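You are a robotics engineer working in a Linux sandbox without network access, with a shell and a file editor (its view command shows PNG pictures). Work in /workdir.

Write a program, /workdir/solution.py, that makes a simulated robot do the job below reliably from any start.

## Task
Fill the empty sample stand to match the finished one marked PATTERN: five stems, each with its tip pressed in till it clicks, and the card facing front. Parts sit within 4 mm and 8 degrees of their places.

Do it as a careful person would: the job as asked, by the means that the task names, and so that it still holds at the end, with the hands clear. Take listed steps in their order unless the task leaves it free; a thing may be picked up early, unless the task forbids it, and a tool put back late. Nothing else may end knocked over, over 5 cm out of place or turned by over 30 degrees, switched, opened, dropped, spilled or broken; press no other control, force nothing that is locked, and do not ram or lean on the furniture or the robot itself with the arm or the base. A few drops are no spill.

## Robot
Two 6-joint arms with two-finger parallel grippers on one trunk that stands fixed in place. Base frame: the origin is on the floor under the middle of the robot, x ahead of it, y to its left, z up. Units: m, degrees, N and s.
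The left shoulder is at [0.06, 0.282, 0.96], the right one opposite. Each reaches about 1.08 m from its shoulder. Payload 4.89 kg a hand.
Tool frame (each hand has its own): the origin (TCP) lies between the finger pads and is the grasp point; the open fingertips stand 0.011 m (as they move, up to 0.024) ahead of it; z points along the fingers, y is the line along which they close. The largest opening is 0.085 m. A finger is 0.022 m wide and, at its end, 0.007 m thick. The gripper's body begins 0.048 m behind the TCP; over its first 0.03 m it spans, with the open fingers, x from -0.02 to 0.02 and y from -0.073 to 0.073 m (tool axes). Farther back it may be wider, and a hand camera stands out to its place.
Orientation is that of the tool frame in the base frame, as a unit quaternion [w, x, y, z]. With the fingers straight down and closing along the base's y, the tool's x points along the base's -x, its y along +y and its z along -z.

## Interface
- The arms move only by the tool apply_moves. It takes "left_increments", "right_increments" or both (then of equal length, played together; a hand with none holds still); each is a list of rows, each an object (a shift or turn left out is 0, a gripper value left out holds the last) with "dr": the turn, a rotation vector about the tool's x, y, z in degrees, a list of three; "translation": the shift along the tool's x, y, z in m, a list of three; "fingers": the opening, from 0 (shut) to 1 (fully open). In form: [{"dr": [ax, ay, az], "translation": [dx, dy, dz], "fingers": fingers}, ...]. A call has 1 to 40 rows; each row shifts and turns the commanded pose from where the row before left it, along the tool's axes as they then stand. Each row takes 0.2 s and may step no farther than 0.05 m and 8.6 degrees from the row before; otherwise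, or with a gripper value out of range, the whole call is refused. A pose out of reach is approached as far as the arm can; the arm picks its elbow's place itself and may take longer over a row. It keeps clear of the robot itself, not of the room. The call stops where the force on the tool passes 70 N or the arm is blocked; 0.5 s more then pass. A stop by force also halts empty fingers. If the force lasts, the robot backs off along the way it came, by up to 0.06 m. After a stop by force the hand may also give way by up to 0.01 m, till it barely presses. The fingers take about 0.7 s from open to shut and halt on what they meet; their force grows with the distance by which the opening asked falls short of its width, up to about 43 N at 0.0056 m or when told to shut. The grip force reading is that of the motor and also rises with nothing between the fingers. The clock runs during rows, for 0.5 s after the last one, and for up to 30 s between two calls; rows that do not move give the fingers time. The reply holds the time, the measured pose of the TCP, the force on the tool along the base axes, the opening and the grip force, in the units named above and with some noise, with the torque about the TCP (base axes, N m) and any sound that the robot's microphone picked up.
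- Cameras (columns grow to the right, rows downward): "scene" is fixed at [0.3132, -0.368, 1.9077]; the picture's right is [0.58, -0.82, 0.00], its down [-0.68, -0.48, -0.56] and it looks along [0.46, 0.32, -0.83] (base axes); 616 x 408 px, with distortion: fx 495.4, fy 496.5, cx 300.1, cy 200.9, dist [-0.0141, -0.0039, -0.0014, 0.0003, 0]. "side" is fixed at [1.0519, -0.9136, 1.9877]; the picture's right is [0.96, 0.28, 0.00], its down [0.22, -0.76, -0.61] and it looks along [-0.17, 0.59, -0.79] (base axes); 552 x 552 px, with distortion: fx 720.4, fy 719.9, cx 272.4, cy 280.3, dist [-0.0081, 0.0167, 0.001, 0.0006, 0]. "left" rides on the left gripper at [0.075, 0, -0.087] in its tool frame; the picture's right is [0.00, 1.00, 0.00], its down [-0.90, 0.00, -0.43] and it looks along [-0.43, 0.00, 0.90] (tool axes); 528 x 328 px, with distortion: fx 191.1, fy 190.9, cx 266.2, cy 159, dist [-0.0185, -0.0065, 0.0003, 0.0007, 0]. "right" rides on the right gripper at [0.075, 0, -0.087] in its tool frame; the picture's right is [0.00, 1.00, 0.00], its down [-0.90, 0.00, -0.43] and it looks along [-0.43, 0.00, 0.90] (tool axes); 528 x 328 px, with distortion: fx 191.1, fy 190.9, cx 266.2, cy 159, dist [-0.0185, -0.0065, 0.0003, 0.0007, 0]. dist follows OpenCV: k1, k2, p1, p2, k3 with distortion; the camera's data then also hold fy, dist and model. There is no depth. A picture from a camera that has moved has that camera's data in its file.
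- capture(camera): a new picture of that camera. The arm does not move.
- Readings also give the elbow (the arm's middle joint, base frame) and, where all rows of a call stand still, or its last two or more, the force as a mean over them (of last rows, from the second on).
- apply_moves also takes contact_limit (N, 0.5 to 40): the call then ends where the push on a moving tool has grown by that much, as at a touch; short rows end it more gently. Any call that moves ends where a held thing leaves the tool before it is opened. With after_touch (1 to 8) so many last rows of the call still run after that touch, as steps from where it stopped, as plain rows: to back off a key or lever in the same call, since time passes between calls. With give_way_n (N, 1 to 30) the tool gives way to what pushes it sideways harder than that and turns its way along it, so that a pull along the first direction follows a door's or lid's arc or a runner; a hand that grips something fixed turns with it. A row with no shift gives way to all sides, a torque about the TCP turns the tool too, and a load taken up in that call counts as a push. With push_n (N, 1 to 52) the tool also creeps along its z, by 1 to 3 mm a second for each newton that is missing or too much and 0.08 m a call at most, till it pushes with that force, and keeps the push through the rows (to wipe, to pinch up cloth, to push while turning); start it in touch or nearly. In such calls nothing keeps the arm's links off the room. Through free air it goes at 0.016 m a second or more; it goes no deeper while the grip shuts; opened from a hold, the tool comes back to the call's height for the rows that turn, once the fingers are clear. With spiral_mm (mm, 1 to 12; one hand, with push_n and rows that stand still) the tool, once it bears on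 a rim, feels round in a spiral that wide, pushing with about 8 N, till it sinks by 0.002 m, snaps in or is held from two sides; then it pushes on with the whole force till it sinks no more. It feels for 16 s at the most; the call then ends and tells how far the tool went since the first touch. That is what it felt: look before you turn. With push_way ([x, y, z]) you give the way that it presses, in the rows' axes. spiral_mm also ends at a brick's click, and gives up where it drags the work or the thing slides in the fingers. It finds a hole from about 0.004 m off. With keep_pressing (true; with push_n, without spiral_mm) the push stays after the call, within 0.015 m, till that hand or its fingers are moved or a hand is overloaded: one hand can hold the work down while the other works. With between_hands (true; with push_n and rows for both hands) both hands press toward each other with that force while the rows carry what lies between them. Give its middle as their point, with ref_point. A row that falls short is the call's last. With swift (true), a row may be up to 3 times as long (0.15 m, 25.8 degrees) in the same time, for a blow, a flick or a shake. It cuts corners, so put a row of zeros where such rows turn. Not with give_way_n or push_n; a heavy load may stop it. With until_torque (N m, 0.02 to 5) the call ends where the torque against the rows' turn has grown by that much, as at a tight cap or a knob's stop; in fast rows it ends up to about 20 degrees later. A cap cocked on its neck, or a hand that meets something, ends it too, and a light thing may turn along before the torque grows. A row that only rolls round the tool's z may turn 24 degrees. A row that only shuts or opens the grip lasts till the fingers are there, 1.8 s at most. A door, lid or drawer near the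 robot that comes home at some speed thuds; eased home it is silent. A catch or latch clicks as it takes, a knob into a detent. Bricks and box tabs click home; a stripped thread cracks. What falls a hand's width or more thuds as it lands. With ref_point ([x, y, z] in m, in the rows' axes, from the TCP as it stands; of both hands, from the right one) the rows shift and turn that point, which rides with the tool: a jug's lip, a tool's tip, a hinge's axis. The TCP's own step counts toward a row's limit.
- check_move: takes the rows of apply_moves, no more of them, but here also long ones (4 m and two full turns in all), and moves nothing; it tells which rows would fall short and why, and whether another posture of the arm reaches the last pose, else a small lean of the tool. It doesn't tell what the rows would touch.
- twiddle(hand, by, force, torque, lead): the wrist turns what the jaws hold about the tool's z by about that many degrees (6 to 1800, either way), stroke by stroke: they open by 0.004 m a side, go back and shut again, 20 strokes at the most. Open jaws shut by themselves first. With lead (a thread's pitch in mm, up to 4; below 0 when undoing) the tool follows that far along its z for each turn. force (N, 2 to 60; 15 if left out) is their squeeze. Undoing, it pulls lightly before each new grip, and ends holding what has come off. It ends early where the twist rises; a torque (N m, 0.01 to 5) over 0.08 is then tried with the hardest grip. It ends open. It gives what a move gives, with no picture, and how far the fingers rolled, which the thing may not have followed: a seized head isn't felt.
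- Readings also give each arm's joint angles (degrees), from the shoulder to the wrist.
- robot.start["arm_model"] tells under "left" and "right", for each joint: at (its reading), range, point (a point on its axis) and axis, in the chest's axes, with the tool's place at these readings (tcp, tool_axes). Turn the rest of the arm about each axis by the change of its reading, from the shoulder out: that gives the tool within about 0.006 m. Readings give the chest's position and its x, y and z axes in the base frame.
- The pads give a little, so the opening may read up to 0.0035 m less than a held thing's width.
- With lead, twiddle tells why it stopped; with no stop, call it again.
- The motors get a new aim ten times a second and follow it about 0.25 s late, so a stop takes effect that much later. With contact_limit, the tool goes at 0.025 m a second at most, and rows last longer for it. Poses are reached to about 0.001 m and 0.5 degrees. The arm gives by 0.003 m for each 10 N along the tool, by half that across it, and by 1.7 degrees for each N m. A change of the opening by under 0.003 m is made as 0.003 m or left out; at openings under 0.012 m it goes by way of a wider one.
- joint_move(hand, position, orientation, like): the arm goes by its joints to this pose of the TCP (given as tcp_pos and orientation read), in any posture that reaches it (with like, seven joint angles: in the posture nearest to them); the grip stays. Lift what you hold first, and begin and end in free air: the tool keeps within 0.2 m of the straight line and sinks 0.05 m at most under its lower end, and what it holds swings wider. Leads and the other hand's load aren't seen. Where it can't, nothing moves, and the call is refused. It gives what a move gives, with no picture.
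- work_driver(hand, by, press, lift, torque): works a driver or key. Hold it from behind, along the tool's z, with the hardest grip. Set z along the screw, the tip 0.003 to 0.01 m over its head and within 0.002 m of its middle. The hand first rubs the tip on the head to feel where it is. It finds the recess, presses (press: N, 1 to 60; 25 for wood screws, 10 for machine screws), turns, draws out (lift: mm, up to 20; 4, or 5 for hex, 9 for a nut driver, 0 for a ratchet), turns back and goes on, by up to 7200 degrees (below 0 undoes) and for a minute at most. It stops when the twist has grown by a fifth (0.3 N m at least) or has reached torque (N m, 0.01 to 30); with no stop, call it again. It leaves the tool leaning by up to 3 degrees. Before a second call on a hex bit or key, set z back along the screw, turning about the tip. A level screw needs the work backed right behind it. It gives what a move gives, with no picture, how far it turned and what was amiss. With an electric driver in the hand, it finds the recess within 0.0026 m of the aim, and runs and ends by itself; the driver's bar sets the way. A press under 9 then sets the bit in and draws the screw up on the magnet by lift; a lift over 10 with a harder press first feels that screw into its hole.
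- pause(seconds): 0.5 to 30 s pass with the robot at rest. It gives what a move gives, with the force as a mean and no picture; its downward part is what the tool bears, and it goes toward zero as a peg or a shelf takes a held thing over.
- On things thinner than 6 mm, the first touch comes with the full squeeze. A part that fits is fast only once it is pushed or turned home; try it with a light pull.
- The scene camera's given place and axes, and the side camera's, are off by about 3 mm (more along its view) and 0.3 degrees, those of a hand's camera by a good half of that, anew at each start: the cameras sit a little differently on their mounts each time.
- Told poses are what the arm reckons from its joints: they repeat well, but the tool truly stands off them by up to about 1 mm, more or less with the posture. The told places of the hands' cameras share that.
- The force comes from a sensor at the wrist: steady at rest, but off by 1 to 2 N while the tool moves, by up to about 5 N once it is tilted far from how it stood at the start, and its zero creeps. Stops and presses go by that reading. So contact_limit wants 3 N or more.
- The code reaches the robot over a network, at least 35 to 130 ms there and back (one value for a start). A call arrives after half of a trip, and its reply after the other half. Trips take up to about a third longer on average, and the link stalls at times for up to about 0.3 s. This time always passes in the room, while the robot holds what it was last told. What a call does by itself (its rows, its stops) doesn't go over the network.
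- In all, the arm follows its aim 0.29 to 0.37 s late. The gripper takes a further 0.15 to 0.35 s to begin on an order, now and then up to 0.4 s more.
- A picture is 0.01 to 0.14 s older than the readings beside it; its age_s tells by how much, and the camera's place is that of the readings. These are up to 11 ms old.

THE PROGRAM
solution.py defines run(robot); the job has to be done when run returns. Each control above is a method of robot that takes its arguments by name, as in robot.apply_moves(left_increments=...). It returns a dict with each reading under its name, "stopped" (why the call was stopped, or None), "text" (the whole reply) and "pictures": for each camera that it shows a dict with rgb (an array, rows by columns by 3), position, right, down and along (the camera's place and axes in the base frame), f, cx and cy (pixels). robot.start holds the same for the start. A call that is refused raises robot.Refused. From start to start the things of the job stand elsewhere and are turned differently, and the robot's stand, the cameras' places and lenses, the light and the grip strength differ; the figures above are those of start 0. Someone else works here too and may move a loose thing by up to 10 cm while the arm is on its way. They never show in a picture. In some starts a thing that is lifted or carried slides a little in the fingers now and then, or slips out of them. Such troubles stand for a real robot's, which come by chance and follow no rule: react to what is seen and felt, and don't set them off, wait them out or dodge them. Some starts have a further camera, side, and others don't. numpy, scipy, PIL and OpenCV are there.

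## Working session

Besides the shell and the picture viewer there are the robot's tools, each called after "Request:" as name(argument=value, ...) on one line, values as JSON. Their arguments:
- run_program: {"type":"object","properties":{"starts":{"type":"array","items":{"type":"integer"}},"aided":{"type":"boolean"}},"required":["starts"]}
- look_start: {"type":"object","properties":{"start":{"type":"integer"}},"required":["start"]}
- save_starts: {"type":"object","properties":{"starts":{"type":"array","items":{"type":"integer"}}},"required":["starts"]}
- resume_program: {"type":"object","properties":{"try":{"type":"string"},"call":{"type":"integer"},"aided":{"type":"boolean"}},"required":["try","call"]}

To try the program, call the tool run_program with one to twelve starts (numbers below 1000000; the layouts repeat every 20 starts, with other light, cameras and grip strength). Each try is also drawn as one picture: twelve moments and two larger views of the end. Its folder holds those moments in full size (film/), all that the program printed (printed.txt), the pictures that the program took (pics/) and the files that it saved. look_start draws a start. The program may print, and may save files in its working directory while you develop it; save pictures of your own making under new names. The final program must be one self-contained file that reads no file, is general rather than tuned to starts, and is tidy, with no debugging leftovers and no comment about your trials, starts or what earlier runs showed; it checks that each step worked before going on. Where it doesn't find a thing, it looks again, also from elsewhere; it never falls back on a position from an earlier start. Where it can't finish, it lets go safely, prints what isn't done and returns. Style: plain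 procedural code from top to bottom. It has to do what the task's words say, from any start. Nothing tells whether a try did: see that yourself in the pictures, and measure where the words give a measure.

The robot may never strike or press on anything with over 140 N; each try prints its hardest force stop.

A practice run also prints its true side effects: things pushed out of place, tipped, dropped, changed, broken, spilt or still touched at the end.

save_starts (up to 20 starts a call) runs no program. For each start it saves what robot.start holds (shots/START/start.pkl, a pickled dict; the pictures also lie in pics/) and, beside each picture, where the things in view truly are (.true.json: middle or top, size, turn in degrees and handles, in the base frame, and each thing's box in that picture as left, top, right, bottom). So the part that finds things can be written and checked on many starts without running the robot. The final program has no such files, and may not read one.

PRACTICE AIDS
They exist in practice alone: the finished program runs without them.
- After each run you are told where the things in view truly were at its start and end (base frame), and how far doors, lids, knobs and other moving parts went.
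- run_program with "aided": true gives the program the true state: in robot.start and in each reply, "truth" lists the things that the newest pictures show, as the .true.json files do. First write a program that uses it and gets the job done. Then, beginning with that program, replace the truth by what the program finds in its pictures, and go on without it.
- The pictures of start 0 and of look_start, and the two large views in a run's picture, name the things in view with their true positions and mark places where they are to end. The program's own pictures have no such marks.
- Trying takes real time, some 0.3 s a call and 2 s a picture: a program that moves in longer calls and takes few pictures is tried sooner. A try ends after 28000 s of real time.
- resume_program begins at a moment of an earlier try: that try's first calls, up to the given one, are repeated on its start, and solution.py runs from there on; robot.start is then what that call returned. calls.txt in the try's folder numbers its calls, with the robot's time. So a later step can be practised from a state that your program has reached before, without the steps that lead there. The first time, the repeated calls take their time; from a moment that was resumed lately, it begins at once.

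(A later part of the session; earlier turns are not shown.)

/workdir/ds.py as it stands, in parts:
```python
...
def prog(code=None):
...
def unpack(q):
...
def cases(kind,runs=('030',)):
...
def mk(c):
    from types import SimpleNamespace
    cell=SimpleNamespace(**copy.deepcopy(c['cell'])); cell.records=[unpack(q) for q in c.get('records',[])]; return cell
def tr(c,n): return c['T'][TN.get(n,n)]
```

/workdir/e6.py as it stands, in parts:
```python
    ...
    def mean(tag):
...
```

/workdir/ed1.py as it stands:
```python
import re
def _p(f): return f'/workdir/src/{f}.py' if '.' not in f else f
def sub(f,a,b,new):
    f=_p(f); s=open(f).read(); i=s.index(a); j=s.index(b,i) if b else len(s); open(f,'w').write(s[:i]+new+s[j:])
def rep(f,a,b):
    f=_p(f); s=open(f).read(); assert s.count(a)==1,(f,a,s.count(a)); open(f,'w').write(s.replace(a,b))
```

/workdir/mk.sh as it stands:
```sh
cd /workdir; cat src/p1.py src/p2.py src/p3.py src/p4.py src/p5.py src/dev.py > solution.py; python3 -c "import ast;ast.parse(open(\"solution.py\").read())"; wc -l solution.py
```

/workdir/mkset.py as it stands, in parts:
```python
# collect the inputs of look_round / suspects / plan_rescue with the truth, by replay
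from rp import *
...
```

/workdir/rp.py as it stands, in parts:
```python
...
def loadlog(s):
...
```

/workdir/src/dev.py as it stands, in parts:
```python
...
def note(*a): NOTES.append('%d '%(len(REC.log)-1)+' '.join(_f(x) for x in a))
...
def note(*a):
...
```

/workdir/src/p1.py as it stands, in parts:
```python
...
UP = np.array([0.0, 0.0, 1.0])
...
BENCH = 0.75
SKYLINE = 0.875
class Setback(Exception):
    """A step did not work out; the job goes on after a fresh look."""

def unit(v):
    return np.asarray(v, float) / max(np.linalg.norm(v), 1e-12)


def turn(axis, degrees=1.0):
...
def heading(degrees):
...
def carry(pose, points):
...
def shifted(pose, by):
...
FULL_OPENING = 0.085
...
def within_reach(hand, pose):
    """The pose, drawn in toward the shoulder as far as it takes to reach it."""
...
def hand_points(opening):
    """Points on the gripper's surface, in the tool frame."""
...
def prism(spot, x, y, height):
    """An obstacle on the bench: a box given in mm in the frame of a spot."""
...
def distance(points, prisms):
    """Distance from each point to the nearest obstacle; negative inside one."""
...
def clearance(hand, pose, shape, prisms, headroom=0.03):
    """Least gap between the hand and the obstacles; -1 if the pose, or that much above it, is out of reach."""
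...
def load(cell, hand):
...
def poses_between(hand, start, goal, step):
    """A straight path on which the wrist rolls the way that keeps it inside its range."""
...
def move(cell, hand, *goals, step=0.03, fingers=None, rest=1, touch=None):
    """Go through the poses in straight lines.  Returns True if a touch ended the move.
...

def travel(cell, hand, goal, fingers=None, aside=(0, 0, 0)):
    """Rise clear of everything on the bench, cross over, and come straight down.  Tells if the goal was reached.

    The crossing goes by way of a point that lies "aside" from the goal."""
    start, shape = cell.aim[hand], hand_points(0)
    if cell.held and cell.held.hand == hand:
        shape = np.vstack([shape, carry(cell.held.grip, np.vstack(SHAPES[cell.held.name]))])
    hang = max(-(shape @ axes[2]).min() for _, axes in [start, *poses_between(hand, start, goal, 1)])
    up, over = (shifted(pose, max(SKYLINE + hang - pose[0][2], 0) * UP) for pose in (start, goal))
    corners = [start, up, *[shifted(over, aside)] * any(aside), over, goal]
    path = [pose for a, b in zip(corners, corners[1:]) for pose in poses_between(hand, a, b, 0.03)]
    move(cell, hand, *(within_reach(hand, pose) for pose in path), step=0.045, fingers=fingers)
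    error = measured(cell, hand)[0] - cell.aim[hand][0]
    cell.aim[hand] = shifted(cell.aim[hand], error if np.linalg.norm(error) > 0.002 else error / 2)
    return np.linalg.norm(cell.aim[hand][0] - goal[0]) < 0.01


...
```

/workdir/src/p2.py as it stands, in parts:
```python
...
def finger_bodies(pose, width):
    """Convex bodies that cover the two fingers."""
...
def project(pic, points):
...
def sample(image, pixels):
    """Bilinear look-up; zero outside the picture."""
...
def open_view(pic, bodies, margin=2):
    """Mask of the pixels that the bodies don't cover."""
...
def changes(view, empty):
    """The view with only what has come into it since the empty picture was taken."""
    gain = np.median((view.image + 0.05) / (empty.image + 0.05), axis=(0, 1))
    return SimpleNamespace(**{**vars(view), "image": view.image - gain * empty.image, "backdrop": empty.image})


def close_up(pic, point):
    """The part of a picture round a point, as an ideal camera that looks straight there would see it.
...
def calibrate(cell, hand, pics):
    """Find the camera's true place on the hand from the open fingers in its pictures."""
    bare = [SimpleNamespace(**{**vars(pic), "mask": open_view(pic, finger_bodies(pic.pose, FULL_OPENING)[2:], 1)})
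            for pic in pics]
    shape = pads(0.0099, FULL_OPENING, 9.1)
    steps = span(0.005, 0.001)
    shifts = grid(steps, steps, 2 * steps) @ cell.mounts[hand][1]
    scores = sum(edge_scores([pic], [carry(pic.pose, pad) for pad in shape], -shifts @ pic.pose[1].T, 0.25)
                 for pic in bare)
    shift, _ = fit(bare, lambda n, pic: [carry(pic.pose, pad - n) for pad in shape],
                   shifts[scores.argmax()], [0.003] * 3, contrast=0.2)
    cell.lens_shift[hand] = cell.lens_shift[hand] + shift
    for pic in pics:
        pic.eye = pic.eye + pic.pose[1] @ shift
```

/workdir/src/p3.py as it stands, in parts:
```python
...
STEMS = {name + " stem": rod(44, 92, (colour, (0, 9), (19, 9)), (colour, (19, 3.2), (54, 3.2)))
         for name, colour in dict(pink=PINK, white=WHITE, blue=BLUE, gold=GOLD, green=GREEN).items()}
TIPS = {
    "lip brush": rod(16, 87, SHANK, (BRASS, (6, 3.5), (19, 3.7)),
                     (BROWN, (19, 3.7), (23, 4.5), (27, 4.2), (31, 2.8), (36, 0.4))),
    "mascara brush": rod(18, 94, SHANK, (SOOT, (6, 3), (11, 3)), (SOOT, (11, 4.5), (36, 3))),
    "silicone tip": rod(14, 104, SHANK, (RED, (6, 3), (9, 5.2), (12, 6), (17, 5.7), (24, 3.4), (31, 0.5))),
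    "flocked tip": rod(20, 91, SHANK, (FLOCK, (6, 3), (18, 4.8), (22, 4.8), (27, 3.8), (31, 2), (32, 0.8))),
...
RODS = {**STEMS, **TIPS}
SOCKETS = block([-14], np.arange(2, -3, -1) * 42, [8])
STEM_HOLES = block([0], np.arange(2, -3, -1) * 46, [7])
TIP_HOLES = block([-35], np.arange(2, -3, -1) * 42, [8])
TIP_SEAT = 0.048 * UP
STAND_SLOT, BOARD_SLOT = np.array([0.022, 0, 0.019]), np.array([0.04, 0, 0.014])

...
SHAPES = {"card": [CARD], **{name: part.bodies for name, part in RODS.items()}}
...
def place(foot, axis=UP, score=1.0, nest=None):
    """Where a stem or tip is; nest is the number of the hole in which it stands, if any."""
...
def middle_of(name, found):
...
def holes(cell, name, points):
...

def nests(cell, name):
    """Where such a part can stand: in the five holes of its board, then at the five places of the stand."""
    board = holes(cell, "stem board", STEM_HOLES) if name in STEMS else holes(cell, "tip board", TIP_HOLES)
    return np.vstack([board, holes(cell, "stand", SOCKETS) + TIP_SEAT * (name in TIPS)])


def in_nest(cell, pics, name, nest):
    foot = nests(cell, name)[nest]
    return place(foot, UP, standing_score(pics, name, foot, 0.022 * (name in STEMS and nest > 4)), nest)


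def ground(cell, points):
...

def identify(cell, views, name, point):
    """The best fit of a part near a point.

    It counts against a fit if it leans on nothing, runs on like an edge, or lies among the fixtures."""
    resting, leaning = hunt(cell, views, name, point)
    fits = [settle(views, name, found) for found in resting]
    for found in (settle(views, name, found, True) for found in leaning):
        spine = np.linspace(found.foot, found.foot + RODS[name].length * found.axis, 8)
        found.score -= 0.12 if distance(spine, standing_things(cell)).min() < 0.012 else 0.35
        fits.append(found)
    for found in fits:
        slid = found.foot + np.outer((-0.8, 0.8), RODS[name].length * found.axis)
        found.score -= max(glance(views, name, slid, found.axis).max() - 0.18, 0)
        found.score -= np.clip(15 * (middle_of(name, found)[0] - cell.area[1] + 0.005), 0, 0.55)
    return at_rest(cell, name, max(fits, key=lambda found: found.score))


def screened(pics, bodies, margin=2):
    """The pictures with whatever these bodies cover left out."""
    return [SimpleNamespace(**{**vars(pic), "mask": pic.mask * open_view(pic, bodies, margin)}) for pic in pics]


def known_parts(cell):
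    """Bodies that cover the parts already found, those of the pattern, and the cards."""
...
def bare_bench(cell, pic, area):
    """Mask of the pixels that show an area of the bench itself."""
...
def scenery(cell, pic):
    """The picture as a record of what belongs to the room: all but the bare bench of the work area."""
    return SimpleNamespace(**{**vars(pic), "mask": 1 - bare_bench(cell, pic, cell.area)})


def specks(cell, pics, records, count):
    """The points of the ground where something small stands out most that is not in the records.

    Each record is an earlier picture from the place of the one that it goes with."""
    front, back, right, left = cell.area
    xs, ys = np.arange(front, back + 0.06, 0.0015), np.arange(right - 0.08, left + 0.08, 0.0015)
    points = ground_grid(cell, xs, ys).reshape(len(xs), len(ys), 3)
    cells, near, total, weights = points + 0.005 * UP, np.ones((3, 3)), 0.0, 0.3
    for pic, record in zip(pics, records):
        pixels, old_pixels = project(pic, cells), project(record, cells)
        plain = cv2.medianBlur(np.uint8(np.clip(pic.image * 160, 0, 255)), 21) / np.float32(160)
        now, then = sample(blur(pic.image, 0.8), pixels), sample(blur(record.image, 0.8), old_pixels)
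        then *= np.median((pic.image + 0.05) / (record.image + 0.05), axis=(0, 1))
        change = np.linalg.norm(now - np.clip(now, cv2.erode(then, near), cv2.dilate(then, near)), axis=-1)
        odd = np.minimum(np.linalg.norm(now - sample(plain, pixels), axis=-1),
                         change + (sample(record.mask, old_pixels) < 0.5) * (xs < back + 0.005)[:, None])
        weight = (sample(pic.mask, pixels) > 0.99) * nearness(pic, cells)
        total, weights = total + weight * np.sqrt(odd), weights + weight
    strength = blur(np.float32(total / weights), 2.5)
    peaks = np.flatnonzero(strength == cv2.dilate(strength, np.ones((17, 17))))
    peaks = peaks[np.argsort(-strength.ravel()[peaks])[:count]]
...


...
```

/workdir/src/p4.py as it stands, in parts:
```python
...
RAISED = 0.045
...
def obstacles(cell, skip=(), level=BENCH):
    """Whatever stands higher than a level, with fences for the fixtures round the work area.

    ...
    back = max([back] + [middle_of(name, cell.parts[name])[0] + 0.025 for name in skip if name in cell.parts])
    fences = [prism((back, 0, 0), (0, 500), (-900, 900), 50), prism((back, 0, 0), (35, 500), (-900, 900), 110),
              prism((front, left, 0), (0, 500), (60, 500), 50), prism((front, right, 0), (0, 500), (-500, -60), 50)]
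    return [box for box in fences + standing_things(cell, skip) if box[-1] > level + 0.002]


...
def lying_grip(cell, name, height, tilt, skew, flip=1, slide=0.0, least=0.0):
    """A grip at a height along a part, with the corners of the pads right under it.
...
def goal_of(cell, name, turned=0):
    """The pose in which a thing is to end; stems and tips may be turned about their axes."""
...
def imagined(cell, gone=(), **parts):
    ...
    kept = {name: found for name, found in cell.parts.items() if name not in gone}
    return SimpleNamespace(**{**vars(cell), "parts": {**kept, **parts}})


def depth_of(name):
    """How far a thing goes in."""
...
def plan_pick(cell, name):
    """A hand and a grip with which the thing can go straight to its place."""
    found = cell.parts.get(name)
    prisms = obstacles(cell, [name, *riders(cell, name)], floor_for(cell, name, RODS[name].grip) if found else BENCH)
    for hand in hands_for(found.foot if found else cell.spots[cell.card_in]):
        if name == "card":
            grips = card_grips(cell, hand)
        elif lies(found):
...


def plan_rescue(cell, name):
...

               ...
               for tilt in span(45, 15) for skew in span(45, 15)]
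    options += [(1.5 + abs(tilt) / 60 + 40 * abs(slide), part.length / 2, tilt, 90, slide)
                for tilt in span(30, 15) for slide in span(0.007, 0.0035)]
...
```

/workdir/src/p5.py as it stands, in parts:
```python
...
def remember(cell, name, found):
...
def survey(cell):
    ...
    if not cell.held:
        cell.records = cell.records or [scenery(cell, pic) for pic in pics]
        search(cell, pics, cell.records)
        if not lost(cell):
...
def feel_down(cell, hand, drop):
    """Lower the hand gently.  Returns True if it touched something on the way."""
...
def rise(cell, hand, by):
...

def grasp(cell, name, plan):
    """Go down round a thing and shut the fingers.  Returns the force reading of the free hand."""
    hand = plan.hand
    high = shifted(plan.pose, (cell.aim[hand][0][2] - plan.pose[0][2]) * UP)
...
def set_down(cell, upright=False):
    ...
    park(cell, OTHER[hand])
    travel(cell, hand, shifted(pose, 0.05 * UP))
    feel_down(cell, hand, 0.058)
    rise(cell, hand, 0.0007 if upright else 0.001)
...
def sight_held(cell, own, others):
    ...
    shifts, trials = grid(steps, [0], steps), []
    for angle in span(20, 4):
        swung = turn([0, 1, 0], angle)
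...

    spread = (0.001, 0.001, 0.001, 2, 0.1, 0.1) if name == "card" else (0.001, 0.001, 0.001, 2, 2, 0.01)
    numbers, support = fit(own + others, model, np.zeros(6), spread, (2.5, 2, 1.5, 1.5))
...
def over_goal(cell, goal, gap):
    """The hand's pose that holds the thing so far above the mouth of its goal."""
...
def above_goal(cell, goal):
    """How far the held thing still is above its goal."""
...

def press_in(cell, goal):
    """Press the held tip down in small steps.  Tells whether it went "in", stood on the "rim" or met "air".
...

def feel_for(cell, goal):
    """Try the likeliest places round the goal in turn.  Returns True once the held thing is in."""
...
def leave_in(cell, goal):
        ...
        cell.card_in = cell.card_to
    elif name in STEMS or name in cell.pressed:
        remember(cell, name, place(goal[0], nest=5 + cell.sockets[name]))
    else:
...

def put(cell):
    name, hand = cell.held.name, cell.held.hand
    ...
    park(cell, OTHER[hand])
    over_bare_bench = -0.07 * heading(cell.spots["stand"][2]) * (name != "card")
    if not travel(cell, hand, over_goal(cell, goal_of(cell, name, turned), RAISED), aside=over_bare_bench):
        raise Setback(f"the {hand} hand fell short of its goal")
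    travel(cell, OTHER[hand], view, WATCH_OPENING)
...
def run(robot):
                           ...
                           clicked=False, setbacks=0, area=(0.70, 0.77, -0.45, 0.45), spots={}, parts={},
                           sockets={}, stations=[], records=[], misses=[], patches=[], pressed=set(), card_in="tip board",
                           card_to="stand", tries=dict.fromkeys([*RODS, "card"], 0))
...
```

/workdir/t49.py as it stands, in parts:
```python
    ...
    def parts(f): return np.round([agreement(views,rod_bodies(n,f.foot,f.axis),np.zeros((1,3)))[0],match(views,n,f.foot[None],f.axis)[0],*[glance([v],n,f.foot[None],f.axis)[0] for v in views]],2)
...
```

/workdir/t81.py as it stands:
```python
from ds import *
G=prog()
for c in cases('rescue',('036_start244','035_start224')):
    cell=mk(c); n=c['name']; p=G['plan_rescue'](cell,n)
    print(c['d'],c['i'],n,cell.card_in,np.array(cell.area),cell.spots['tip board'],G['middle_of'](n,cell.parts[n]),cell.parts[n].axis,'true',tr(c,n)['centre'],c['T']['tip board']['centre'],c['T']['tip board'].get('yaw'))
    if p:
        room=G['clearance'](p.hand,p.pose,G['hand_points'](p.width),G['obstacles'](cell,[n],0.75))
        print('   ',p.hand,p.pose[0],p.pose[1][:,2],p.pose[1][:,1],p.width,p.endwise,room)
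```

View /workdir/v/a.png

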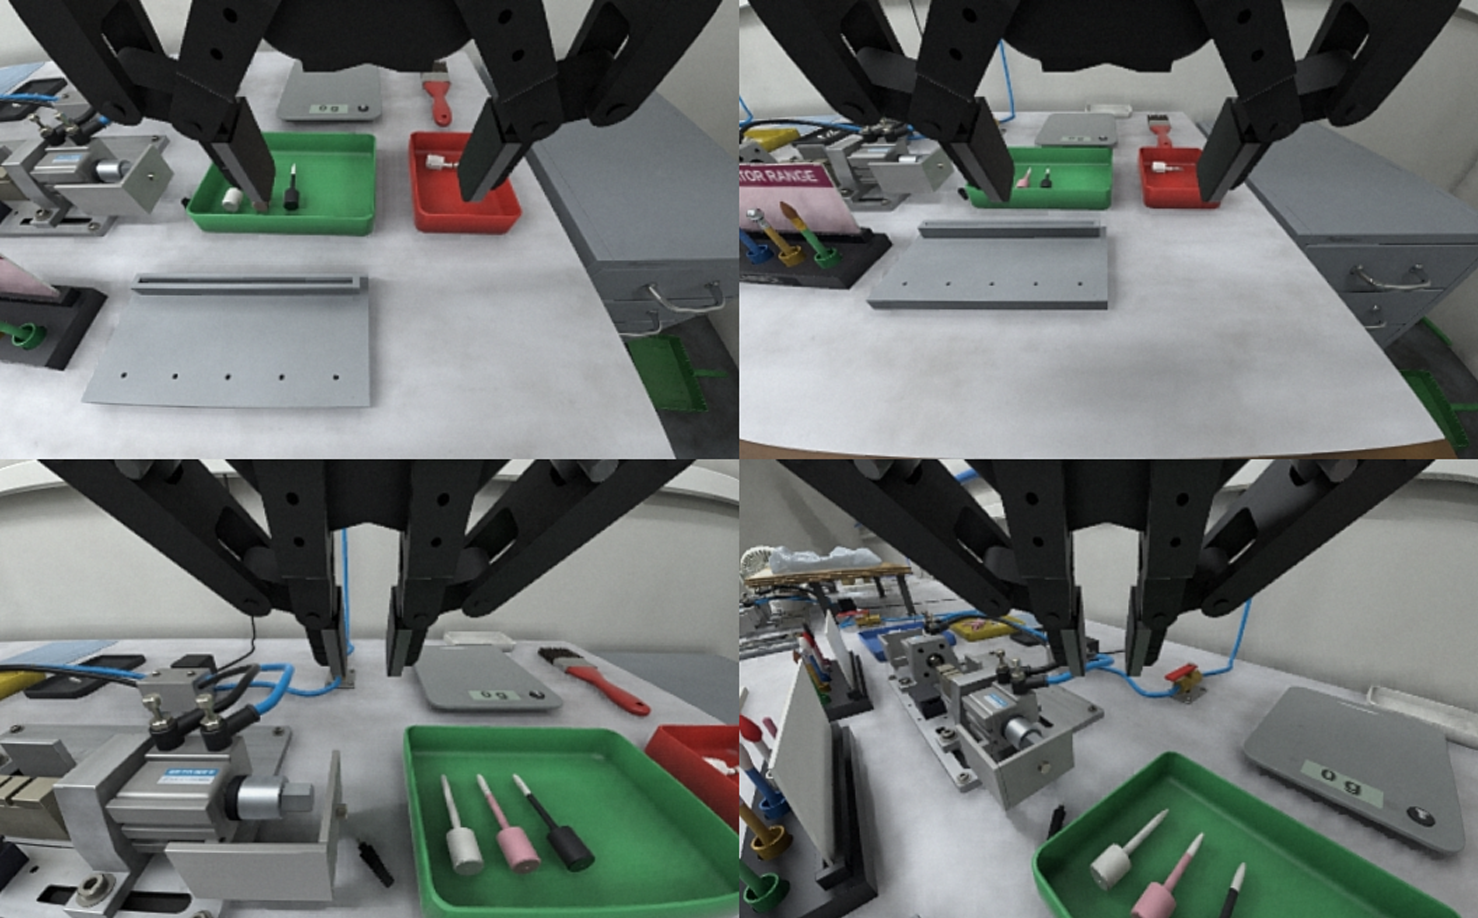

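```bash
cd /workdir; cat > e60.py <<'E'
from ed1 import *
# 1 sight_held
rep('p5','for angle in span(20, 4):','for angle in span(24, 4 if name == "card" else 8):')
rep('p5','else (0.001, 0.001, 0.001, 2, 2, 0.01)','else (0.001, 0.001, 0.001, 4, 2, 0.01)')
# 2 pressing
sub('p5','def press_in(cell, goal):','def feel_for(','''def press_down(cell, free):
    """Press the held tip a small step down.  Returns how hard it pushes."""
    hand = cell.held.hand
    move(cell, hand, shifted(cell.aim[hand], -0.0012 * UP), rest=2)
    return load(cell, hand) - free


def press_home(cell, goal, free):
    """Press on a tip that is in its bore till it clicks; where it binds, rock it about the bore's mouth.

    Returns False if it has lost its footing.  Only a tip that has clicked counts as pressed."""
    name, hand = cell.held.name, cell.held.hand
    mouth, lowest = goal[0] + depth_of(name) * UP, above_goal(cell, goal) - 0.007
    across = unit(cell.aim[hand][1][:, 1] * [1, 1, 0])
    along = np.cross(across, UP)
    for rock in (6 * across, -12 * across, 6 * (across + along), -12 * along, 6 * along):
        push = load(cell, hand) - free
        while not cell.clicked and push < 14 and above_goal(cell, goal) > lowest:
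            push = press_down(cell, free)
            note("press", push, above_goal(cell, goal) * 1000, cell.clicked)
        if cell.clicked or push < 5:
            break
        position, axes = cell.aim[hand]
        move(cell, hand, *((mouth + turn(rock, part) @ (position - mouth), turn(rock, part) @ axes)
                           for part in (1 / 3, 2 / 3, 1)), rest=2)
        note("rock", rock, load(cell, hand) - free, above_goal(cell, goal) * 1000, cell.clicked)
    if cell.clicked:
        cell.pressed.add(name)
    rise(cell, hand, max(0.0006 * push - 0.001, 0.001))
    return cell.clicked or push > 5


def press_in(cell, goal):
    """Press the held tip down in small steps.  Tells whether it went "in", stood on the "rim" or met "air".

    A shank that has found the bore sinks as the push grows; one that stands on the rim does not
    sink, and one that slides off the rim loses its push."""
    hand, met, cell.clicked = cell.held.hand, None, False
    free = load(cell, hand)
    feel_down(cell, hand, max(above_goal(cell, goal) - 0.005, 0))
    for _ in range(24):
        push, left = press_down(cell, free), above_goal(cell, goal)
        note("press", push, left * 1000, cell.clicked)
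        if met is None and push > 2:
            met = left
        if cell.clicked or (left < -0.002 if met is None else push > 8 or met - left > 0.007):
            break
    if not cell.clicked and (met is None or met < 0.001 or push < 5):
        return "air"
    if not cell.clicked and met - left < 0.0012:
        return "rim"
    return "in" if press_home(cell, goal, free) else "air"


''')
sub('p5','    elif name in STEMS or name in cell.pressed:\n        remember','def put(','''    else:
        nest = 5 + cell.sockets[name]
        remember(cell, name, place(goal[0] + PROUD * (name in TIPS and name not in cell.pressed), nest=nest))
    if name in TIPS and name not in cell.pressed:
        raise Setback(f"the {name} has not clicked")


''')
rep('p5','''        grasp(cell, name, plan)
        press_in(cell, goal_of(cell, name))
''','''        free, cell.clicked = grasp(cell, name, plan), False
        press_home(cell, goal_of(cell, name), free)
''')
rep('p3','TIP_SEAT = 0.048 * UP\n','TIP_SEAT, PROUD = 0.048 * UP, 0.004 * UP\n')
sub('p3','def nests(cell, name):','def in_nest(','''def nests(cell, name):
    """Where such a part can stand: in the five holes of its board, then at the five places of the stand.

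    A tip stands proud of its seat till it has been pressed."""
    if name in STEMS:
        return np.vstack([holes(cell, "stem board", STEM_HOLES), holes(cell, "stand", SOCKETS)])
    seats = holes(cell, "stand", SOCKETS) + TIP_SEAT + PROUD * (name not in cell.pressed)
    return np.vstack([holes(cell, "tip board", TIP_HOLES), seats])


''')
# 5 offset rescue grips
rep('p4','''    options += [(1.5 + abs(tilt) / 60''','''    options += [(cost + 0.5 + abs(skew) / 40, height, 0, skew, slide) for height, cost in heights
                for skew in span(15, 15) for slide in (-0.008, 0.008)]
    options += [(1.5 + abs(tilt) / 60''')
rep('p4','''    found = cell.parts.get(name)
    prisms = obstacles''','''    found = cell.parts.get(name)
    if found and middle_of(name, found)[0] > cell.area[1]:
        return None
    prisms = obstacles''')
# 4 newness
rep('p3','''def identify(cell, views, name, point):
    """The best fit of a part near a point.

    It counts against a fit if it leans on nothing, runs on like an edge, or lies among the fixtures."""''','''def newness(cell, name, found):
    """How clearly the last survey showed something at this place that is not in the records (0 to 1)."""
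    spine, shown = found.foot + np.outer(RODS[name].heights, found.axis), [0.0]
    for view in cell.news:
        pixels = project(view, spine)
        change = np.linalg.norm(sample(view.image, pixels), axis=-1)
        shown.append(np.mean(sample(view.mask, pixels) * np.tanh((change / 0.25) ** 2)))
    return min(2 * max(shown), 1)


def identify(cell, views, name, point):
    """The best fit of a part near a point.

    It counts against a fit if it leans on nothing, runs on like an edge, or is one of the fixtures."""''')
rep('p3','''        found.score -= np.clip(15 * (middle_of(name, found)[0] - cell.area[1] + 0.005), 0, 0.55)
''','''        beyond = middle_of(name, found)[0] - cell.area[1] + 0.005
        found.score -= np.clip(30 * beyond, 0, 1) * (1 - newness(cell, name, found))
''')
rep('p3','np.arange(front, back + 0.06, 0.0015)','np.arange(front, back + 0.09, 0.0015)')
rep('p2','''    return SimpleNamespace(**{**vars(view), "image": view.image - gain * empty.image, "backdrop": empty.image})''',
'''    return altered(view, image=view.image - gain * empty.image, backdrop=empty.image)''')
rep('p1','''def unit(v):''','''def altered(record, **fields):
    return SimpleNamespace(**{**vars(record), **fields})


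def unit(v):''')
rep('p2','''    bare = [SimpleNamespace(**{**vars(pic), "mask": open_view(pic, finger_bodies(pic.pose, FULL_OPENING)[2:], 1)})
            for pic in pics]''','''    bare = [altered(pic, mask=open_view(pic, finger_bodies(pic.pose, FULL_OPENING)[2:], 1)) for pic in pics]''')
rep('p3','''[SimpleNamespace(**{**vars(pic), "mask": pic.mask * open_view(pic, bodies, margin)}) for pic in pics]''','''[altered(pic, mask=pic.mask * open_view(pic, bodies, margin)) for pic in pics]''')
rep('p3','''SimpleNamespace(**{**vars(pic), "mask": 1 - bare_bench(cell, pic, cell.area)})''','''altered(pic, mask=1 - bare_bench(cell, pic, cell.area))''')
rep('p4','''SimpleNamespace(**{**vars(cell), "parts": {**kept, **parts}})''','''altered(cell, parts={**kept, **parts})''')
rep('p5','''        cell.records = cell.records or [scenery(cell, pic) for pic in pics]
''','''        cell.records = cell.records or screened([scenery(cell, pic) for pic in pics], known_parts(cell), 4)
        cell.news = [altered(changes(pic, record), mask=pic.mask * record.mask)
                     for pic, record in zip(screened(pics, known_parts(cell)), cell.records)]
''')
rep('p5','records=[], misses=[]','records=[], news=[], misses=[]')
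E
python3 e60.py && sh mk.sh
```

```text
2116 solution.py
```

```bash
cd /workdir; cat > e61.py <<'E'
from ed1 import *
sub('p1','def travel(cell, hand, goal','    error = measured','''def path_through(hand, *corners):
    return [within_reach(hand, pose) for a, b in zip(corners, corners[1:]) for pose in poses_between(hand, a, b, 0.03)]


def travel(cell, hand, goal, fingers=None, aside=(0, 0, 0), prisms=None):
    """Rise clear of everything on the bench, cross over, and come straight down.  Tells if the goal was reached.

    The crossing goes by way of a point that lies "aside" from the goal.  If obstacles are given it is
    as low as they allow, so that a part that slips has not far to fall."""
    start, shape = cell.aim[hand], hand_points(0.012)
    if cell.held and cell.held.hand == hand:
        shape = np.vstack([shape, carry(cell.held.grip, np.vstack(SHAPES[cell.held.name]))])
    hang = max(-(shape @ axes[2]).min() for _, axes in [start, *poses_between(hand, start, goal, 1)])
    for level in hang + np.linspace(BENCH + 0.045, SKYLINE, 9):
        up, over = (shifted(pose, max(level - pose[0][2], 0) * UP) for pose in (start, goal))
        detour = [shifted(over, aside + (level - over[0][2]) * UP), shifted(over, aside)] * any(aside)
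        if prisms and all(clearance(hand, pose, shape, prisms, 0) > 0.015
                          for pose in [up, *path_through(hand, up, *detour, over)]):
            break
    move(cell, hand, *path_through(hand, start, up, *detour, over, goal), step=0.045, fingers=fingers)
''')
rep('p5','''    travel(cell, hand, shifted(pose, 0.05 * UP))
''','''    travel(cell, hand, shifted(pose, 0.05 * UP), prisms=obstacles(cell))
''')
rep('p5','''    over_bare_bench = -0.07 * heading(cell.spots["stand"][2]) * (name != "card")
    if not travel(cell, hand, over_goal(cell, goal_of(cell, name, turned), RAISED), aside=over_bare_bench):
''','''    route = {} if name == "card" else {"aside": -0.07 * heading(cell.spots["stand"][2]), "prisms": obstacles(cell)}
    if not travel(cell, hand, over_goal(cell, goal_of(cell, name, turned), RAISED), **route):
''')
rep('p1','''    move(cell, hand, *path_through(hand, start, up''','''    if prisms: note("level", (level - hang - BENCH) * 1000)
    move(cell, hand, *path_through(hand, start, up''')
E
python3 e61.py && sh mk.sh; export OMP_NUM_THREADS=1 OPENBLAS_NUM_THREADS=1; python3 t81.py 2>&1 | grep -A1 "382\|454" | cut -c1-200; cat t50.py
```

```text
2125 solution.py
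    right [ 0.835 -0.44   0.775] [ 0.  0. -1.] [0.762 0.647 0.   ] 0.02 False 0.049703666327138275
runs/036_start244 187 mascara brush tip board [ 0.666  0.975 -0.478  0.512] [ 0.866 -0.229  0.128] [ 0.931 -0.119  0.754] [-0.112 -0.991 -0.07 ] true [0.931, -0.12, 0.754] [0.866, -0.23, 0.765] -90.0
--
runs/036_start244 382 mascara brush stand [ 0.666  0.975 -0.478  0.512] [ 0.865 -0.229  0.166] [ 0.931 -0.119  0.754] [-0.112 -0.991 -0.07 ] true [0.931, -0.12, 0.754] [0.866, -0.23, 0.765] -90.0
    right [ 0.932 -0.108  0.777] [ 0.029  0.257 -0.966] [ 0.994 -0.113  0.   ] 0.017 False -4.504667464722001e-05
--
    left [0.905 0.149 0.782] [ 0.101  0.238 -0.966] [-0.921  0.39   0.   ] 0.037 True 0.00027447105445402325
runs/036_start244 694 mascara brush stand [ 0.666  0.975 -0.478  0.512] [ 0.861 -0.229  0.032] [0.995 0.184 0.754] [ 0.077 -0.995 -0.07 ] true [1.02, -0.122, 0.754] [0.866, -0.23, 0.765] -90.0
--
runs/035_start224 454 mascara brush stand [ 0.666  0.975 -0.482  0.508] [ 0.865 -0.229  0.017] [ 0.93  -0.12   0.754] [-0.123 -0.99  -0.07 ] true [0.931, -0.12, 0.754] [0.866, -0.23, 0.765] -90.0
    right [ 0.932 -0.108  0.777] [ 0.032  0.257 -0.966] [-0.992  0.124  0.   ] 0.017 False -4.504667464722001e-05
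# identify on true and null cases: t50.py NAMEPREFIX [old::new code edits]
from ds import *
from types import SimpleNamespace as NS
import multiprocessing as mp
code=src('p1','p2','p3','p4','p5')+'\ndef note(*a): pass\ndef draw(*a): pass\n'
for e in sys.argv[2:]: a,b=e.split('::'); assert a in code,a; code=code.replace(a,b)
G=prog(code); globals().update({k:v for k,v in G.items() if k not in('draw','__builtins__','__name__')})
N=[n for n in RODS if n.startswith(sys.argv[1].strip('.'))]; J=[]
for f in sorted(glob.glob('runs/029*/drops.pkl')):
    for k,x in enumerate(pickle.load(open(f,'rb'))):
        for n in N:
            if (x['kind']=='true' and x['name']==n) or (x['kind']!='true' and len(N)==1): J.append((f[-13:-10]+'.%d'%k,n,x,x['kind']=='true'))
for c in cases('inspect',[r[5:8] for r in glob.glob('runs/03*/set.pkl')] and sorted({r[5:8] for r in glob.glob('runs/03*/set.pkl')})):
    for n in N:
        if n in c['lost'] and c['pics']:
            d=np.hypot(*(c['point']-tr(c,n)['centre'])[:2])
            if d<0.025 or d>0.06: J.append(('%s:%d'%(c['d'][-3:],c['i']),n,c,d<0.025))
def one(k):
    tag,n,c,true=J[k]
    if 'lost' in c: cell=mk(c); pics=[unpack(q) for q in c['pics']]; point=c['point']-0.008*UP
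    else:
        cell=NS(**copy.deepcopy(c['cell']),held=None); cell.parts.pop(n,None) if true else 0; point=c['point']
        pics=[NS(**{**vars(p),'image':p.image.astype(np.float32),'mask':p.mask.astype(np.float32)}) for p in c['pics']]
    views=[close_up(p,point+0.01*UP) for p in screened(pics,known_parts(cell))]; f=identify(cell,views,n,point); t=tr(c,n)
    return tag,n,true,f.score-0.2*(len(pics)==1),np.linalg.norm(middle_of(n,f)-t['centre'])*1000,abs(lean_of(f)-t['tilt'])
if __name__=='__main__':
    cv2.setNumThreads(1); R=mp.Pool(2).map(one,range(len(J)),1); T=[r for r in R if r[2]]
    print('true',len(T),np.percentile([r[3] for r in T],[10,50]).round(2),'weak/bad:',['%s %s %.2f e%d l%d'%(r[0],r[1][:3],*r[3:]) for r in T if r[3]<1.05 or r[4]>3.5 or r[5]>12])
    print('null',len(R)-len(T),['%s %.2f'%(r[0],r[3]) for r in sorted((r for r in R if not r[2]),key=lambda r:-r[3])[:8]])
```

```bash
cd /workdir; export OMP_NUM_THREADS=1 OPENBLAS_NUM_THREADS=1; cat > t82.py <<'E'
from ds import *
G=prog(); globals().update({k:v for k,v in G.items() if k not in('draw','__builtins__','__name__')})
c=[c for c in cases('rescue',('036_start244',)) if c['i']==382][0]
cell=mk(c); n=c['name']; P=obstacles(cell,[n],0.75)
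for flip in (1,-1):
  for h in (0.008,0.011,0.018):
    for tilt in (-15,0,15):
      for sl in (-0.008,0,0.008):
        p=lying_grip(cell,n,h,tilt,0,flip,sl); r=clearance('right',p.pose,hand_points(p.width),P)
        pts=carry(p.pose,hand_points(p.width)); d=[distance(pts,[q]).min() for q in P]; k=np.argmin(d); j=distance(pts,[P[k]]).argmin()
        if r>-0.003: print(flip,h,tilt,sl,p.pose[0],'%.1f'%(r*1000),k,np.array(P[k]),hand_points(p.width)[j]*1000)
print(cell.spots)
E
python3 t82.py
```

```text
1 0.008 -15 -0.008 [ 0.933 -0.097  0.779] -0.4 0 [1.225 0.    1.    0.    0.25  0.9   0.8  ] [  3.8    42.5   -19.895]
1 0.008 -15 0 [ 0.932 -0.105  0.777] -0.3 0 [1.225 0.    1.    0.    0.25  0.9   0.8  ] [ 11.4    42.5   -19.895]
1 0.008 -15 0.008 [ 0.932 -0.112  0.775] -1.1 0 [1.225 0.    1.    0.    0.25  0.9   0.8  ] [-19.2    47.71  -28.916]
1 0.011 -15 -0.008 [ 0.933 -0.1    0.779] -0.1 0 [1.225 0.    1.    0.    0.25  0.9   0.8  ] [  3.8    42.5   -19.895]
1 0.011 -15 0 [ 0.932 -0.108  0.777] -0.0 0 [1.225 0.    1.    0.    0.25  0.9   0.8  ] [-19.2    47.71  -28.916]
1 0.011 -15 0.008 [ 0.931 -0.115  0.775] -2.2 11 [ 0.865 -0.229  1.     0.003  0.055  0.11   0.764] [-11.    -15.     10.605]
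1 0.018 -15 -0.008 [ 0.932 -0.107  0.779] 0.7 0 [1.225 0.    1.    0.    0.25  0.9   0.8  ] [  3.8    42.5   -19.895]
1 0.018 -15 0 [ 0.931 -0.115  0.777] -0.9 12 [ 0.905 -0.229  1.     0.003  0.008  0.102  0.78 ] [-17.    -21.786  -0.895]
-1 0.008 -15 -0.008 [ 0.932 -0.112  0.775] -1.1 0 [1.225 0.    1.    0.    0.25  0.9   0.8  ] [ 19.2   -47.71  -28.916]
-1 0.008 -15 0 [ 0.932 -0.105  0.777] -0.3 0 [1.225 0.    1.    0.    0.25  0.9   0.8  ] [-11.4   -42.5   -19.895]
-1 0.008 -15 0.008 [ 0.933 -0.097  0.779] -0.4 0 [1.225 0.    1.    0.    0.25  0.9   0.8  ] [ -3.8   -42.5   -19.895]
-1 0.011 -15 -0.008 [ 0.931 -0.115  0.775] -2.2 11 [ 0.865 -0.229  1.     0.003  0.055  0.11   0.764] [11.    15.    10.605]
-1 0.011 -15 0 [ 0.932 -0.108  0.777] -0.0 0 [1.225 0.    1.    0.    0.25  0.9   0.8  ] [ 19.2   -47.71  -28.916]
-1 0.011 -15 0.008 [ 0.933 -0.1    0.779] -0.1 0 [1.225 0.    1.    0.    0.25  0.9   0.8  ] [ -3.8   -42.5   -19.895]
-1 0.018 -15 0 [ 0.931 -0.115  0.777] -0.9 12 [ 0.905 -0.229  1.     0.003  0.008  0.102  0.78 ] [17.    21.786 -0.895]
-1 0.018 -15 0.008 [ 0.932 -0.107  0.779] 0.7 0 [1.225 0.    1.    0.    0.25  0.9   0.8  ] [ -3.8   -42.5   -19.895]
{'pattern': array([ 0.915,  0.309, -3.183]), 'stand': array([ 0.875,  0.028, -2.972]), 'tip board': array([ 0.865, -0.229,  0.166]), 'stem board': array([ 0.772,  0.296, -1.321])}
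```

```bash
cd /workdir; python3 - <<'E'
import json,glob
for s in (4,0,7):
    T={}
    for f in glob.glob(f'shots/{s}/**/*.true.json',recursive=True):
        d=json.load(open(f)); d=d['things'] if isinstance(d,dict) else d
        for t in d: T[t['name']]=t
    print(s)
    for n,t in T.items():
        c=t.get('centre') or t.get('top')
        if c[0]>0.85 and c[0]<1.15 and 'stem' not in n and 'tip' not in n and 'brush' not in n: print('  ',n,{k:v for k,v in t.items() if k not in('name','box','picture_box')})
E
```

```text
4
   empty sample stand {'centre': [0.876, 0.028, 0.765], 'size': [0.22, 0.07, 0.031], 'yaw': -93.0, 'tilt': 0, 'foot_top_z': [0.75, 0.781]}
   header card {'centre': [0.906, -0.23, 0.808], 'size': [0.19, 0.002, 0.088], 'yaw': -90.0, 'tilt': 0, 'foot_top_z': [0.764, 0.852]}
   pattern stand {'centre': [0.9, 0.31, 0.803], 'size': [0.22, 0.1, 0.107], 'yaw': -93.0, 'tilt': 0, 'foot_top_z': [0.75, 0.857]}
0
   empty sample stand {'centre': [0.857, -0.108, 0.765], 'size': [0.22, 0.07, 0.031], 'yaw': -82.0, 'tilt': 0, 'foot_top_z': [0.75, 0.781]}
   header card {'centre': [0.906, -0.38, 0.808], 'size': [0.19, 0.002, 0.088], 'yaw': -90.0, 'tilt': 0, 'foot_top_z': [0.764, 0.852]}
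7
```

```bash
cd /workdir; export OMP_NUM_THREADS=1 OPENBLAS_NUM_THREADS=1; python3 - <<'E'
from rp import *
L=loadlog('244')
P={j:list(L[j][2]['pictures'].values())[0] for j in (430,432,434,436)}
ims=[P[434]['rgb'][::-1,::-1][130:328,0:330],P[436]['rgb'][::-1,::-1][110:308,40:370]]
cv2.imwrite('v/a.png',cv2.resize(np.vstack(ims)[...,::-1],None,fx=3,fy=3,interpolation=cv2.INTER_CUBIC))
E
```

```text
(no output)
```

View /workdir/v/a.png

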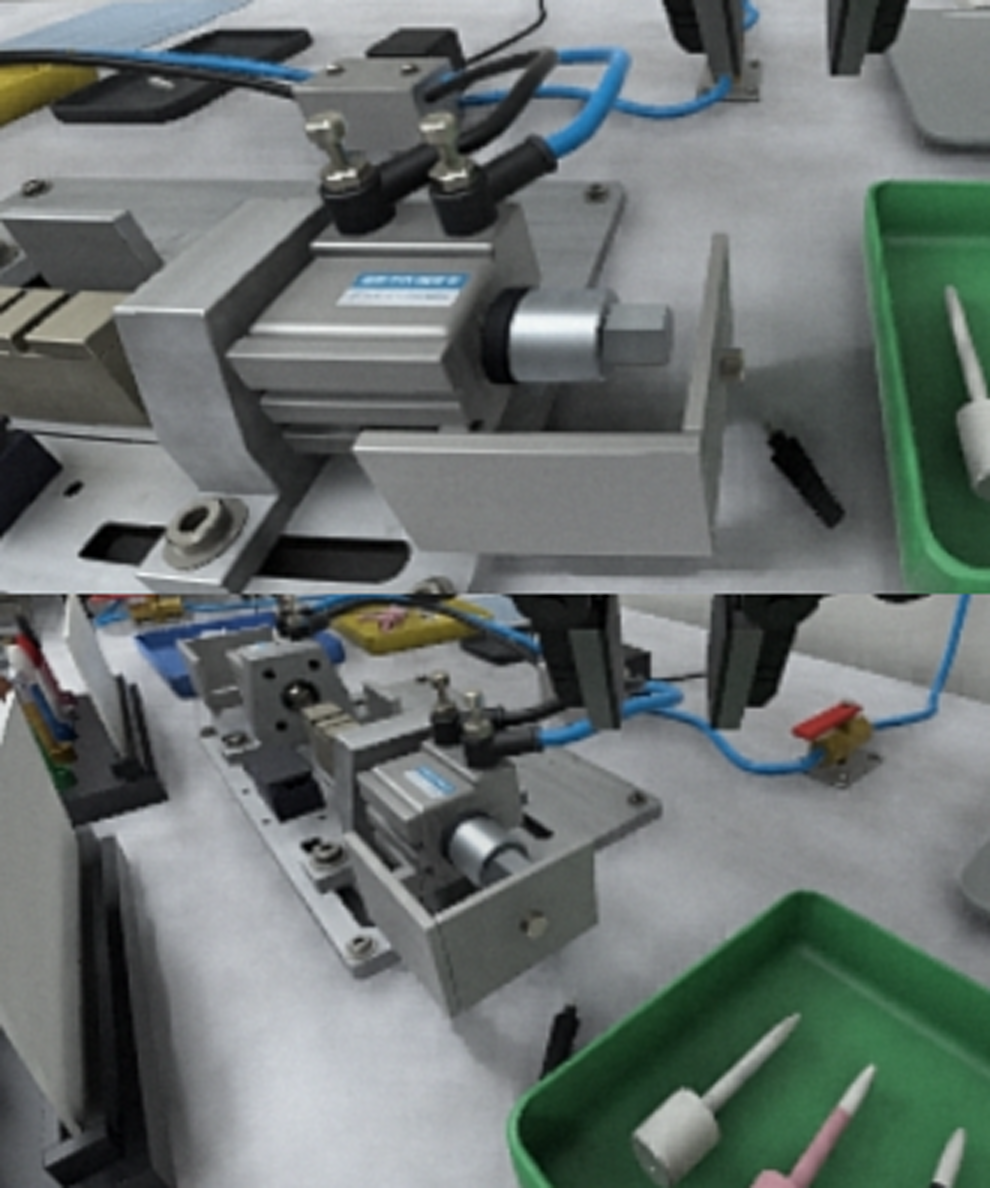

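```bash
cd /workdir; export OMP_NUM_THREADS=1 OPENBLAS_NUM_THREADS=1; python3 - <<'E'
from rp import *
L=loadlog('244')
P={j:list(L[j][2]['pictures'].values())[0] for j in (434,436)}
def ray(j,u,v):
    p=P[j]
    if j==434: x,y=u/3,v/3+130
    else: x,y=u/3+40,(v-594)/3+110
    x,y=528-x,328-y
    K=np.array([[p['f'],0,p['cx']],[0,p['fy'],p['cy']],[0,0,1]]); n=cv2.undistortPoints(np.array([[[x,y]]],float),K,np.array(p['dist'],float))[0,0]
    d=np.array([*n,1])@np.array([p['right'],p['down'],p['along']]); return np.array(p['position']),d/np.linalg.norm(d)
for nm,a,b in [('guard top',(698,447),(438,928)),('guard bottom',(712,555),(452,1015)),('bracket',(115,310),(335,738)),('fitting',(438,122),(476,700)),('bolt',(197,528),(325,850)),('tray rear corner',(873,185),(805,895))]:
    (o,d),(p,e)=ray(434,*a),ray(436,*b); t=np.linalg.lstsq(np.c_[d,-e],p-o,rcond=None)[0]; print(nm,o+t[0]*d,p+t[1]*e)
o,d=ray(436,357,968); print('plate corner',o+d*(0.756-o[2])/d[2])
o,d=ray(436,512,1135); print('tray corner',o+d*(0.775-o[2])/d[2])
E
```

```text
guard top [ 0.992 -0.099  0.811] [ 0.993 -0.099  0.812]
guard bottom [ 0.989 -0.1    0.772] [ 0.99  -0.1    0.773]
bracket [1.013 0.041 0.827] [1.012 0.04  0.825]
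fitting [ 1.056 -0.024  0.853] [ 1.055 -0.024  0.851]
bolt [0.99  0.027 0.776] [0.99  0.027 0.776]
tray rear corner [ 1.126 -0.157  0.781] [ 1.125 -0.157  0.78 ]
plate corner [ 0.977 -0.037  0.756]
tray corner [ 0.982 -0.152  0.775]
```

```bash
cd /workdir; export OMP_NUM_THREADS=1 OPENBLAS_NUM_THREADS=1; python3 - <<'E'
from ed1 import *
sub('p4','    fences = [prism((back','    return [box for box','''    fences = [prism((back, 0, 0), (start, 500), (-900, 900), top) for start, top in ((0, 34), (12, 64), (33, 110))]
    fences += [prism((front, left, 0), (0, 500), (60, 500), 50), prism((front, right, 0), (0, 500), (-500, -60), 50)]
''')
rep('ds.py',"cell.records=[unpack(q) for q in c.get('records',[])]; return cell","cell.records=[unpack(q) for q in c.get('records',[])]; cell.news=[]; return cell")
E
sh mk.sh; python3 t81.py 2>&1 | grep -A1 " 166 mas\|382 mas\|454 mas" | cut -c1-200
cat > t83.py <<'E'
# newness on the 244 searches
from ds import *
G=prog(); globals().update({k:v for k,v in G.items() if k not in('draw','__builtins__','__name__')})
C=pickle.load(open('runs/036_start244/set.pkl','rb')); news=None; k=0
for c in C:
    if c['kind']=='suspects' and len(c['pics'])==8 and c['i']>420 and c['i']<620:
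        cell=mk(c); pics=[unpack(q) for q in c['pics']]
        news=[altered(changes(pic, record), mask=pic.mask * record.mask) for pic, record in zip(screened(pics, known_parts(cell)), cell.records)]
    if c['kind']=='inspect' and news and c['i']<620 and c['pics']:
        cell=mk(c); cell.news=news; pics=[unpack(q) for q in c['pics']]; point=c['point']-0.008*UP
        views=[close_up(p,point+0.01*UP) for p in screened(pics,known_parts(cell))]
        for n in c['lost']:
            f=identify(cell,views,n,point); print(c['i'],n,point,'%.2f'%f.score,middle_of(n,f),f.axis,'new %.2f'%newness(cell,n,f),tr(c,n)['centre'])
E
python3 t83.py
```

```text
2125 solution.py
runs/036_start244 166 mascara brush tip board [ 0.666  0.975 -0.478  0.512] [ 0.866 -0.229  0.128] [ 0.931 -0.119  0.754] [-0.112 -0.991 -0.07 ] true [0.931, -0.12, 0.754] [0.866, -0.23, 0.765] -90.0
runs/036_start244 166 silicone tip tip board [ 0.666  0.975 -0.478  0.512] [ 0.866 -0.229  0.128] [ 0.836 -0.441  0.756] [ 0.628 -0.74  -0.242] true [0.836, -0.441, 0.756] [0.866, -0.23, 0.765] -90.0
--
runs/036_start244 382 mascara brush stand [ 0.666  0.975 -0.478  0.512] [ 0.865 -0.229  0.166] [ 0.931 -0.119  0.754] [-0.112 -0.991 -0.07 ] true [0.931, -0.12, 0.754] [0.866, -0.23, 0.765] -90.0
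    right [ 0.932 -0.108  0.777] [ 0.029  0.257 -0.966] [ 0.994 -0.113  0.   ] 0.017 False 0.0030528665443919504
--
runs/035_start224 454 mascara brush stand [ 0.666  0.975 -0.482  0.508] [ 0.865 -0.229  0.017] [ 0.93  -0.12   0.754] [-0.123 -0.99  -0.07 ] true [0.931, -0.12, 0.754] [0.866, -0.23, 0.765] -90.0
    right [ 0.932 -0.108  0.777] [ 0.032  0.257 -0.966] [-0.992  0.124  0.   ] 0.017 False 0.0031407949134437904
436 mascara brush [ 1.021 -0.119  0.75 ] 1.23 [ 1.015 -0.125  0.754] [ 0.827  0.558 -0.07 ] new 1.00 [1.02, -0.122, 0.754]
443 mascara brush [0.907 0.127 0.769] 0.57 [0.893 0.134 0.774] [ 0.992 -0.105 -0.07 ] new 0.19 [1.02, -0.122, 0.754]
451 mascara brush [ 0.966 -0.03   0.75 ] 1.41 [ 0.995 -0.003  0.754] [ 0.091  0.993 -0.07 ] new 1.00 [1.02, -0.122, 0.754]
457 mascara brush [0.934 0.411 0.769] 0.63 [0.949 0.414 0.754] [-0.99  0.12 -0.07] new 0.00 [1.02, -0.122, 0.754]
483 mascara brush [0.93  0.148 0.75 ] 0.68 [0.894 0.135 0.798] [-0.624  0.106  0.774] new 0.39 [1.02, -0.122, 0.754]
489 mascara brush [0.931 0.124 0.75 ] 0.51 [0.913 0.113 0.774] [-0.156  0.985 -0.07 ] new 0.21 [1.02, -0.122, 0.754]
495 mascara brush [0.889 0.175 0.75 ] 0.59 [0.914 0.198 0.754] [-0.977  0.202 -0.07 ] new 1.00 [1.02, -0.122, 0.754]
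501 mascara brush [0.963 0.427 0.75 ] 0.78 [0.951 0.397 0.765] [ 0.233 -0.816 -0.528] new 0.00 [1.02, -0.122, 0.754]
539 mascara brush [1.006 0.219 0.75 ] 0.80 [0.993 0.24  0.76 ] [ 0.034 -0.998 -0.052] new 0.90 [1.02, -0.122, 0.754]
547 mascara brush [ 0.969 -0.029  0.75 ] 0.61 [ 0.991 -0.     0.761] [-0.061 -0.998  0.004] new 0.00 [1.02, -0.122, 0.754]
553 mascara brush [0.894 0.124 0.769] 0.55 [0.865 0.136 0.754] [-0.995 -0.068 -0.07 ] new 0.19 [1.02, -0.122, 0.754]
559 mascara brush [0.933 0.411 0.769] 0.61 [0.949 0.414 0.754] [-0.991  0.111 -0.07 ] new 0.00 [1.02, -0.122, 0.754]
585 mascara brush [0.93  0.148 0.75 ] 0.73 [0.89  0.136 0.8  ] [ 0.71  -0.138 -0.691] new 0.15 [1.02, -0.122, 0.754]
589 mascara brush [0.93  0.126 0.75 ] 0.90 [0.901 0.139 0.763] [ 0.742 -0.314 -0.593] new 0.23 [1.02, -0.122, 0.754]
595 mascara brush [0.952 0.426 0.75 ] 0.65 [0.953 0.399 0.764] [-0.067  0.938  0.341] new 0.00 [1.02, -0.122, 0.754]
601 mascara brush [0.873 0.417 0.75 ] 0.52 [0.888 0.4   0.774] [ 0.021  0.997 -0.07 ] new 0.36 [1.02, -0.122, 0.754]
```

```bash
cd /workdir; export OMP_NUM_THREADS=1 OPENBLAS_NUM_THREADS=1; cat > t84.py <<'E'
from ds import *
G=prog(); globals().update({k:v for k,v in G.items() if k not in('draw','__builtins__','__name__')})
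C=pickle.load(open('runs/036_start244/set.pkl','rb'))
c=[c for c in C if c['kind']=='suspects' and c['i']==432][0]
cell=mk(c); pics=[unpack(q) for q in c['pics']]
news=[altered(changes(pic, record), mask=pic.mask * record.mask) for pic, record in zip(screened(pics, known_parts(cell)), cell.records)]
ims=[]
for v in news:
    im=np.uint8(np.clip(np.linalg.norm(v.image,axis=-1)/0.5*255,0,255)); im=np.dstack([im,im,np.maximum(im,np.uint8(90*(v.mask<0.5)))]).copy()
    for pt in ([0.995,-0.003,0.754],[1.02,-0.122,0.754]):
        x,y=project(v,np.array(pt)); cv2.circle(im,(int(x),int(y)),9,(0,255,0),1)
    ims.append(im[::-1,::-1])
cv2.imwrite('v/a.png',np.vstack([np.hstack(ims[i:i+3]+[ims[0]*0]*(3-len(ims[i:i+3]))) for i in (0,3,6)]))
E
python3 t84.py
```

```text
(no output)
```

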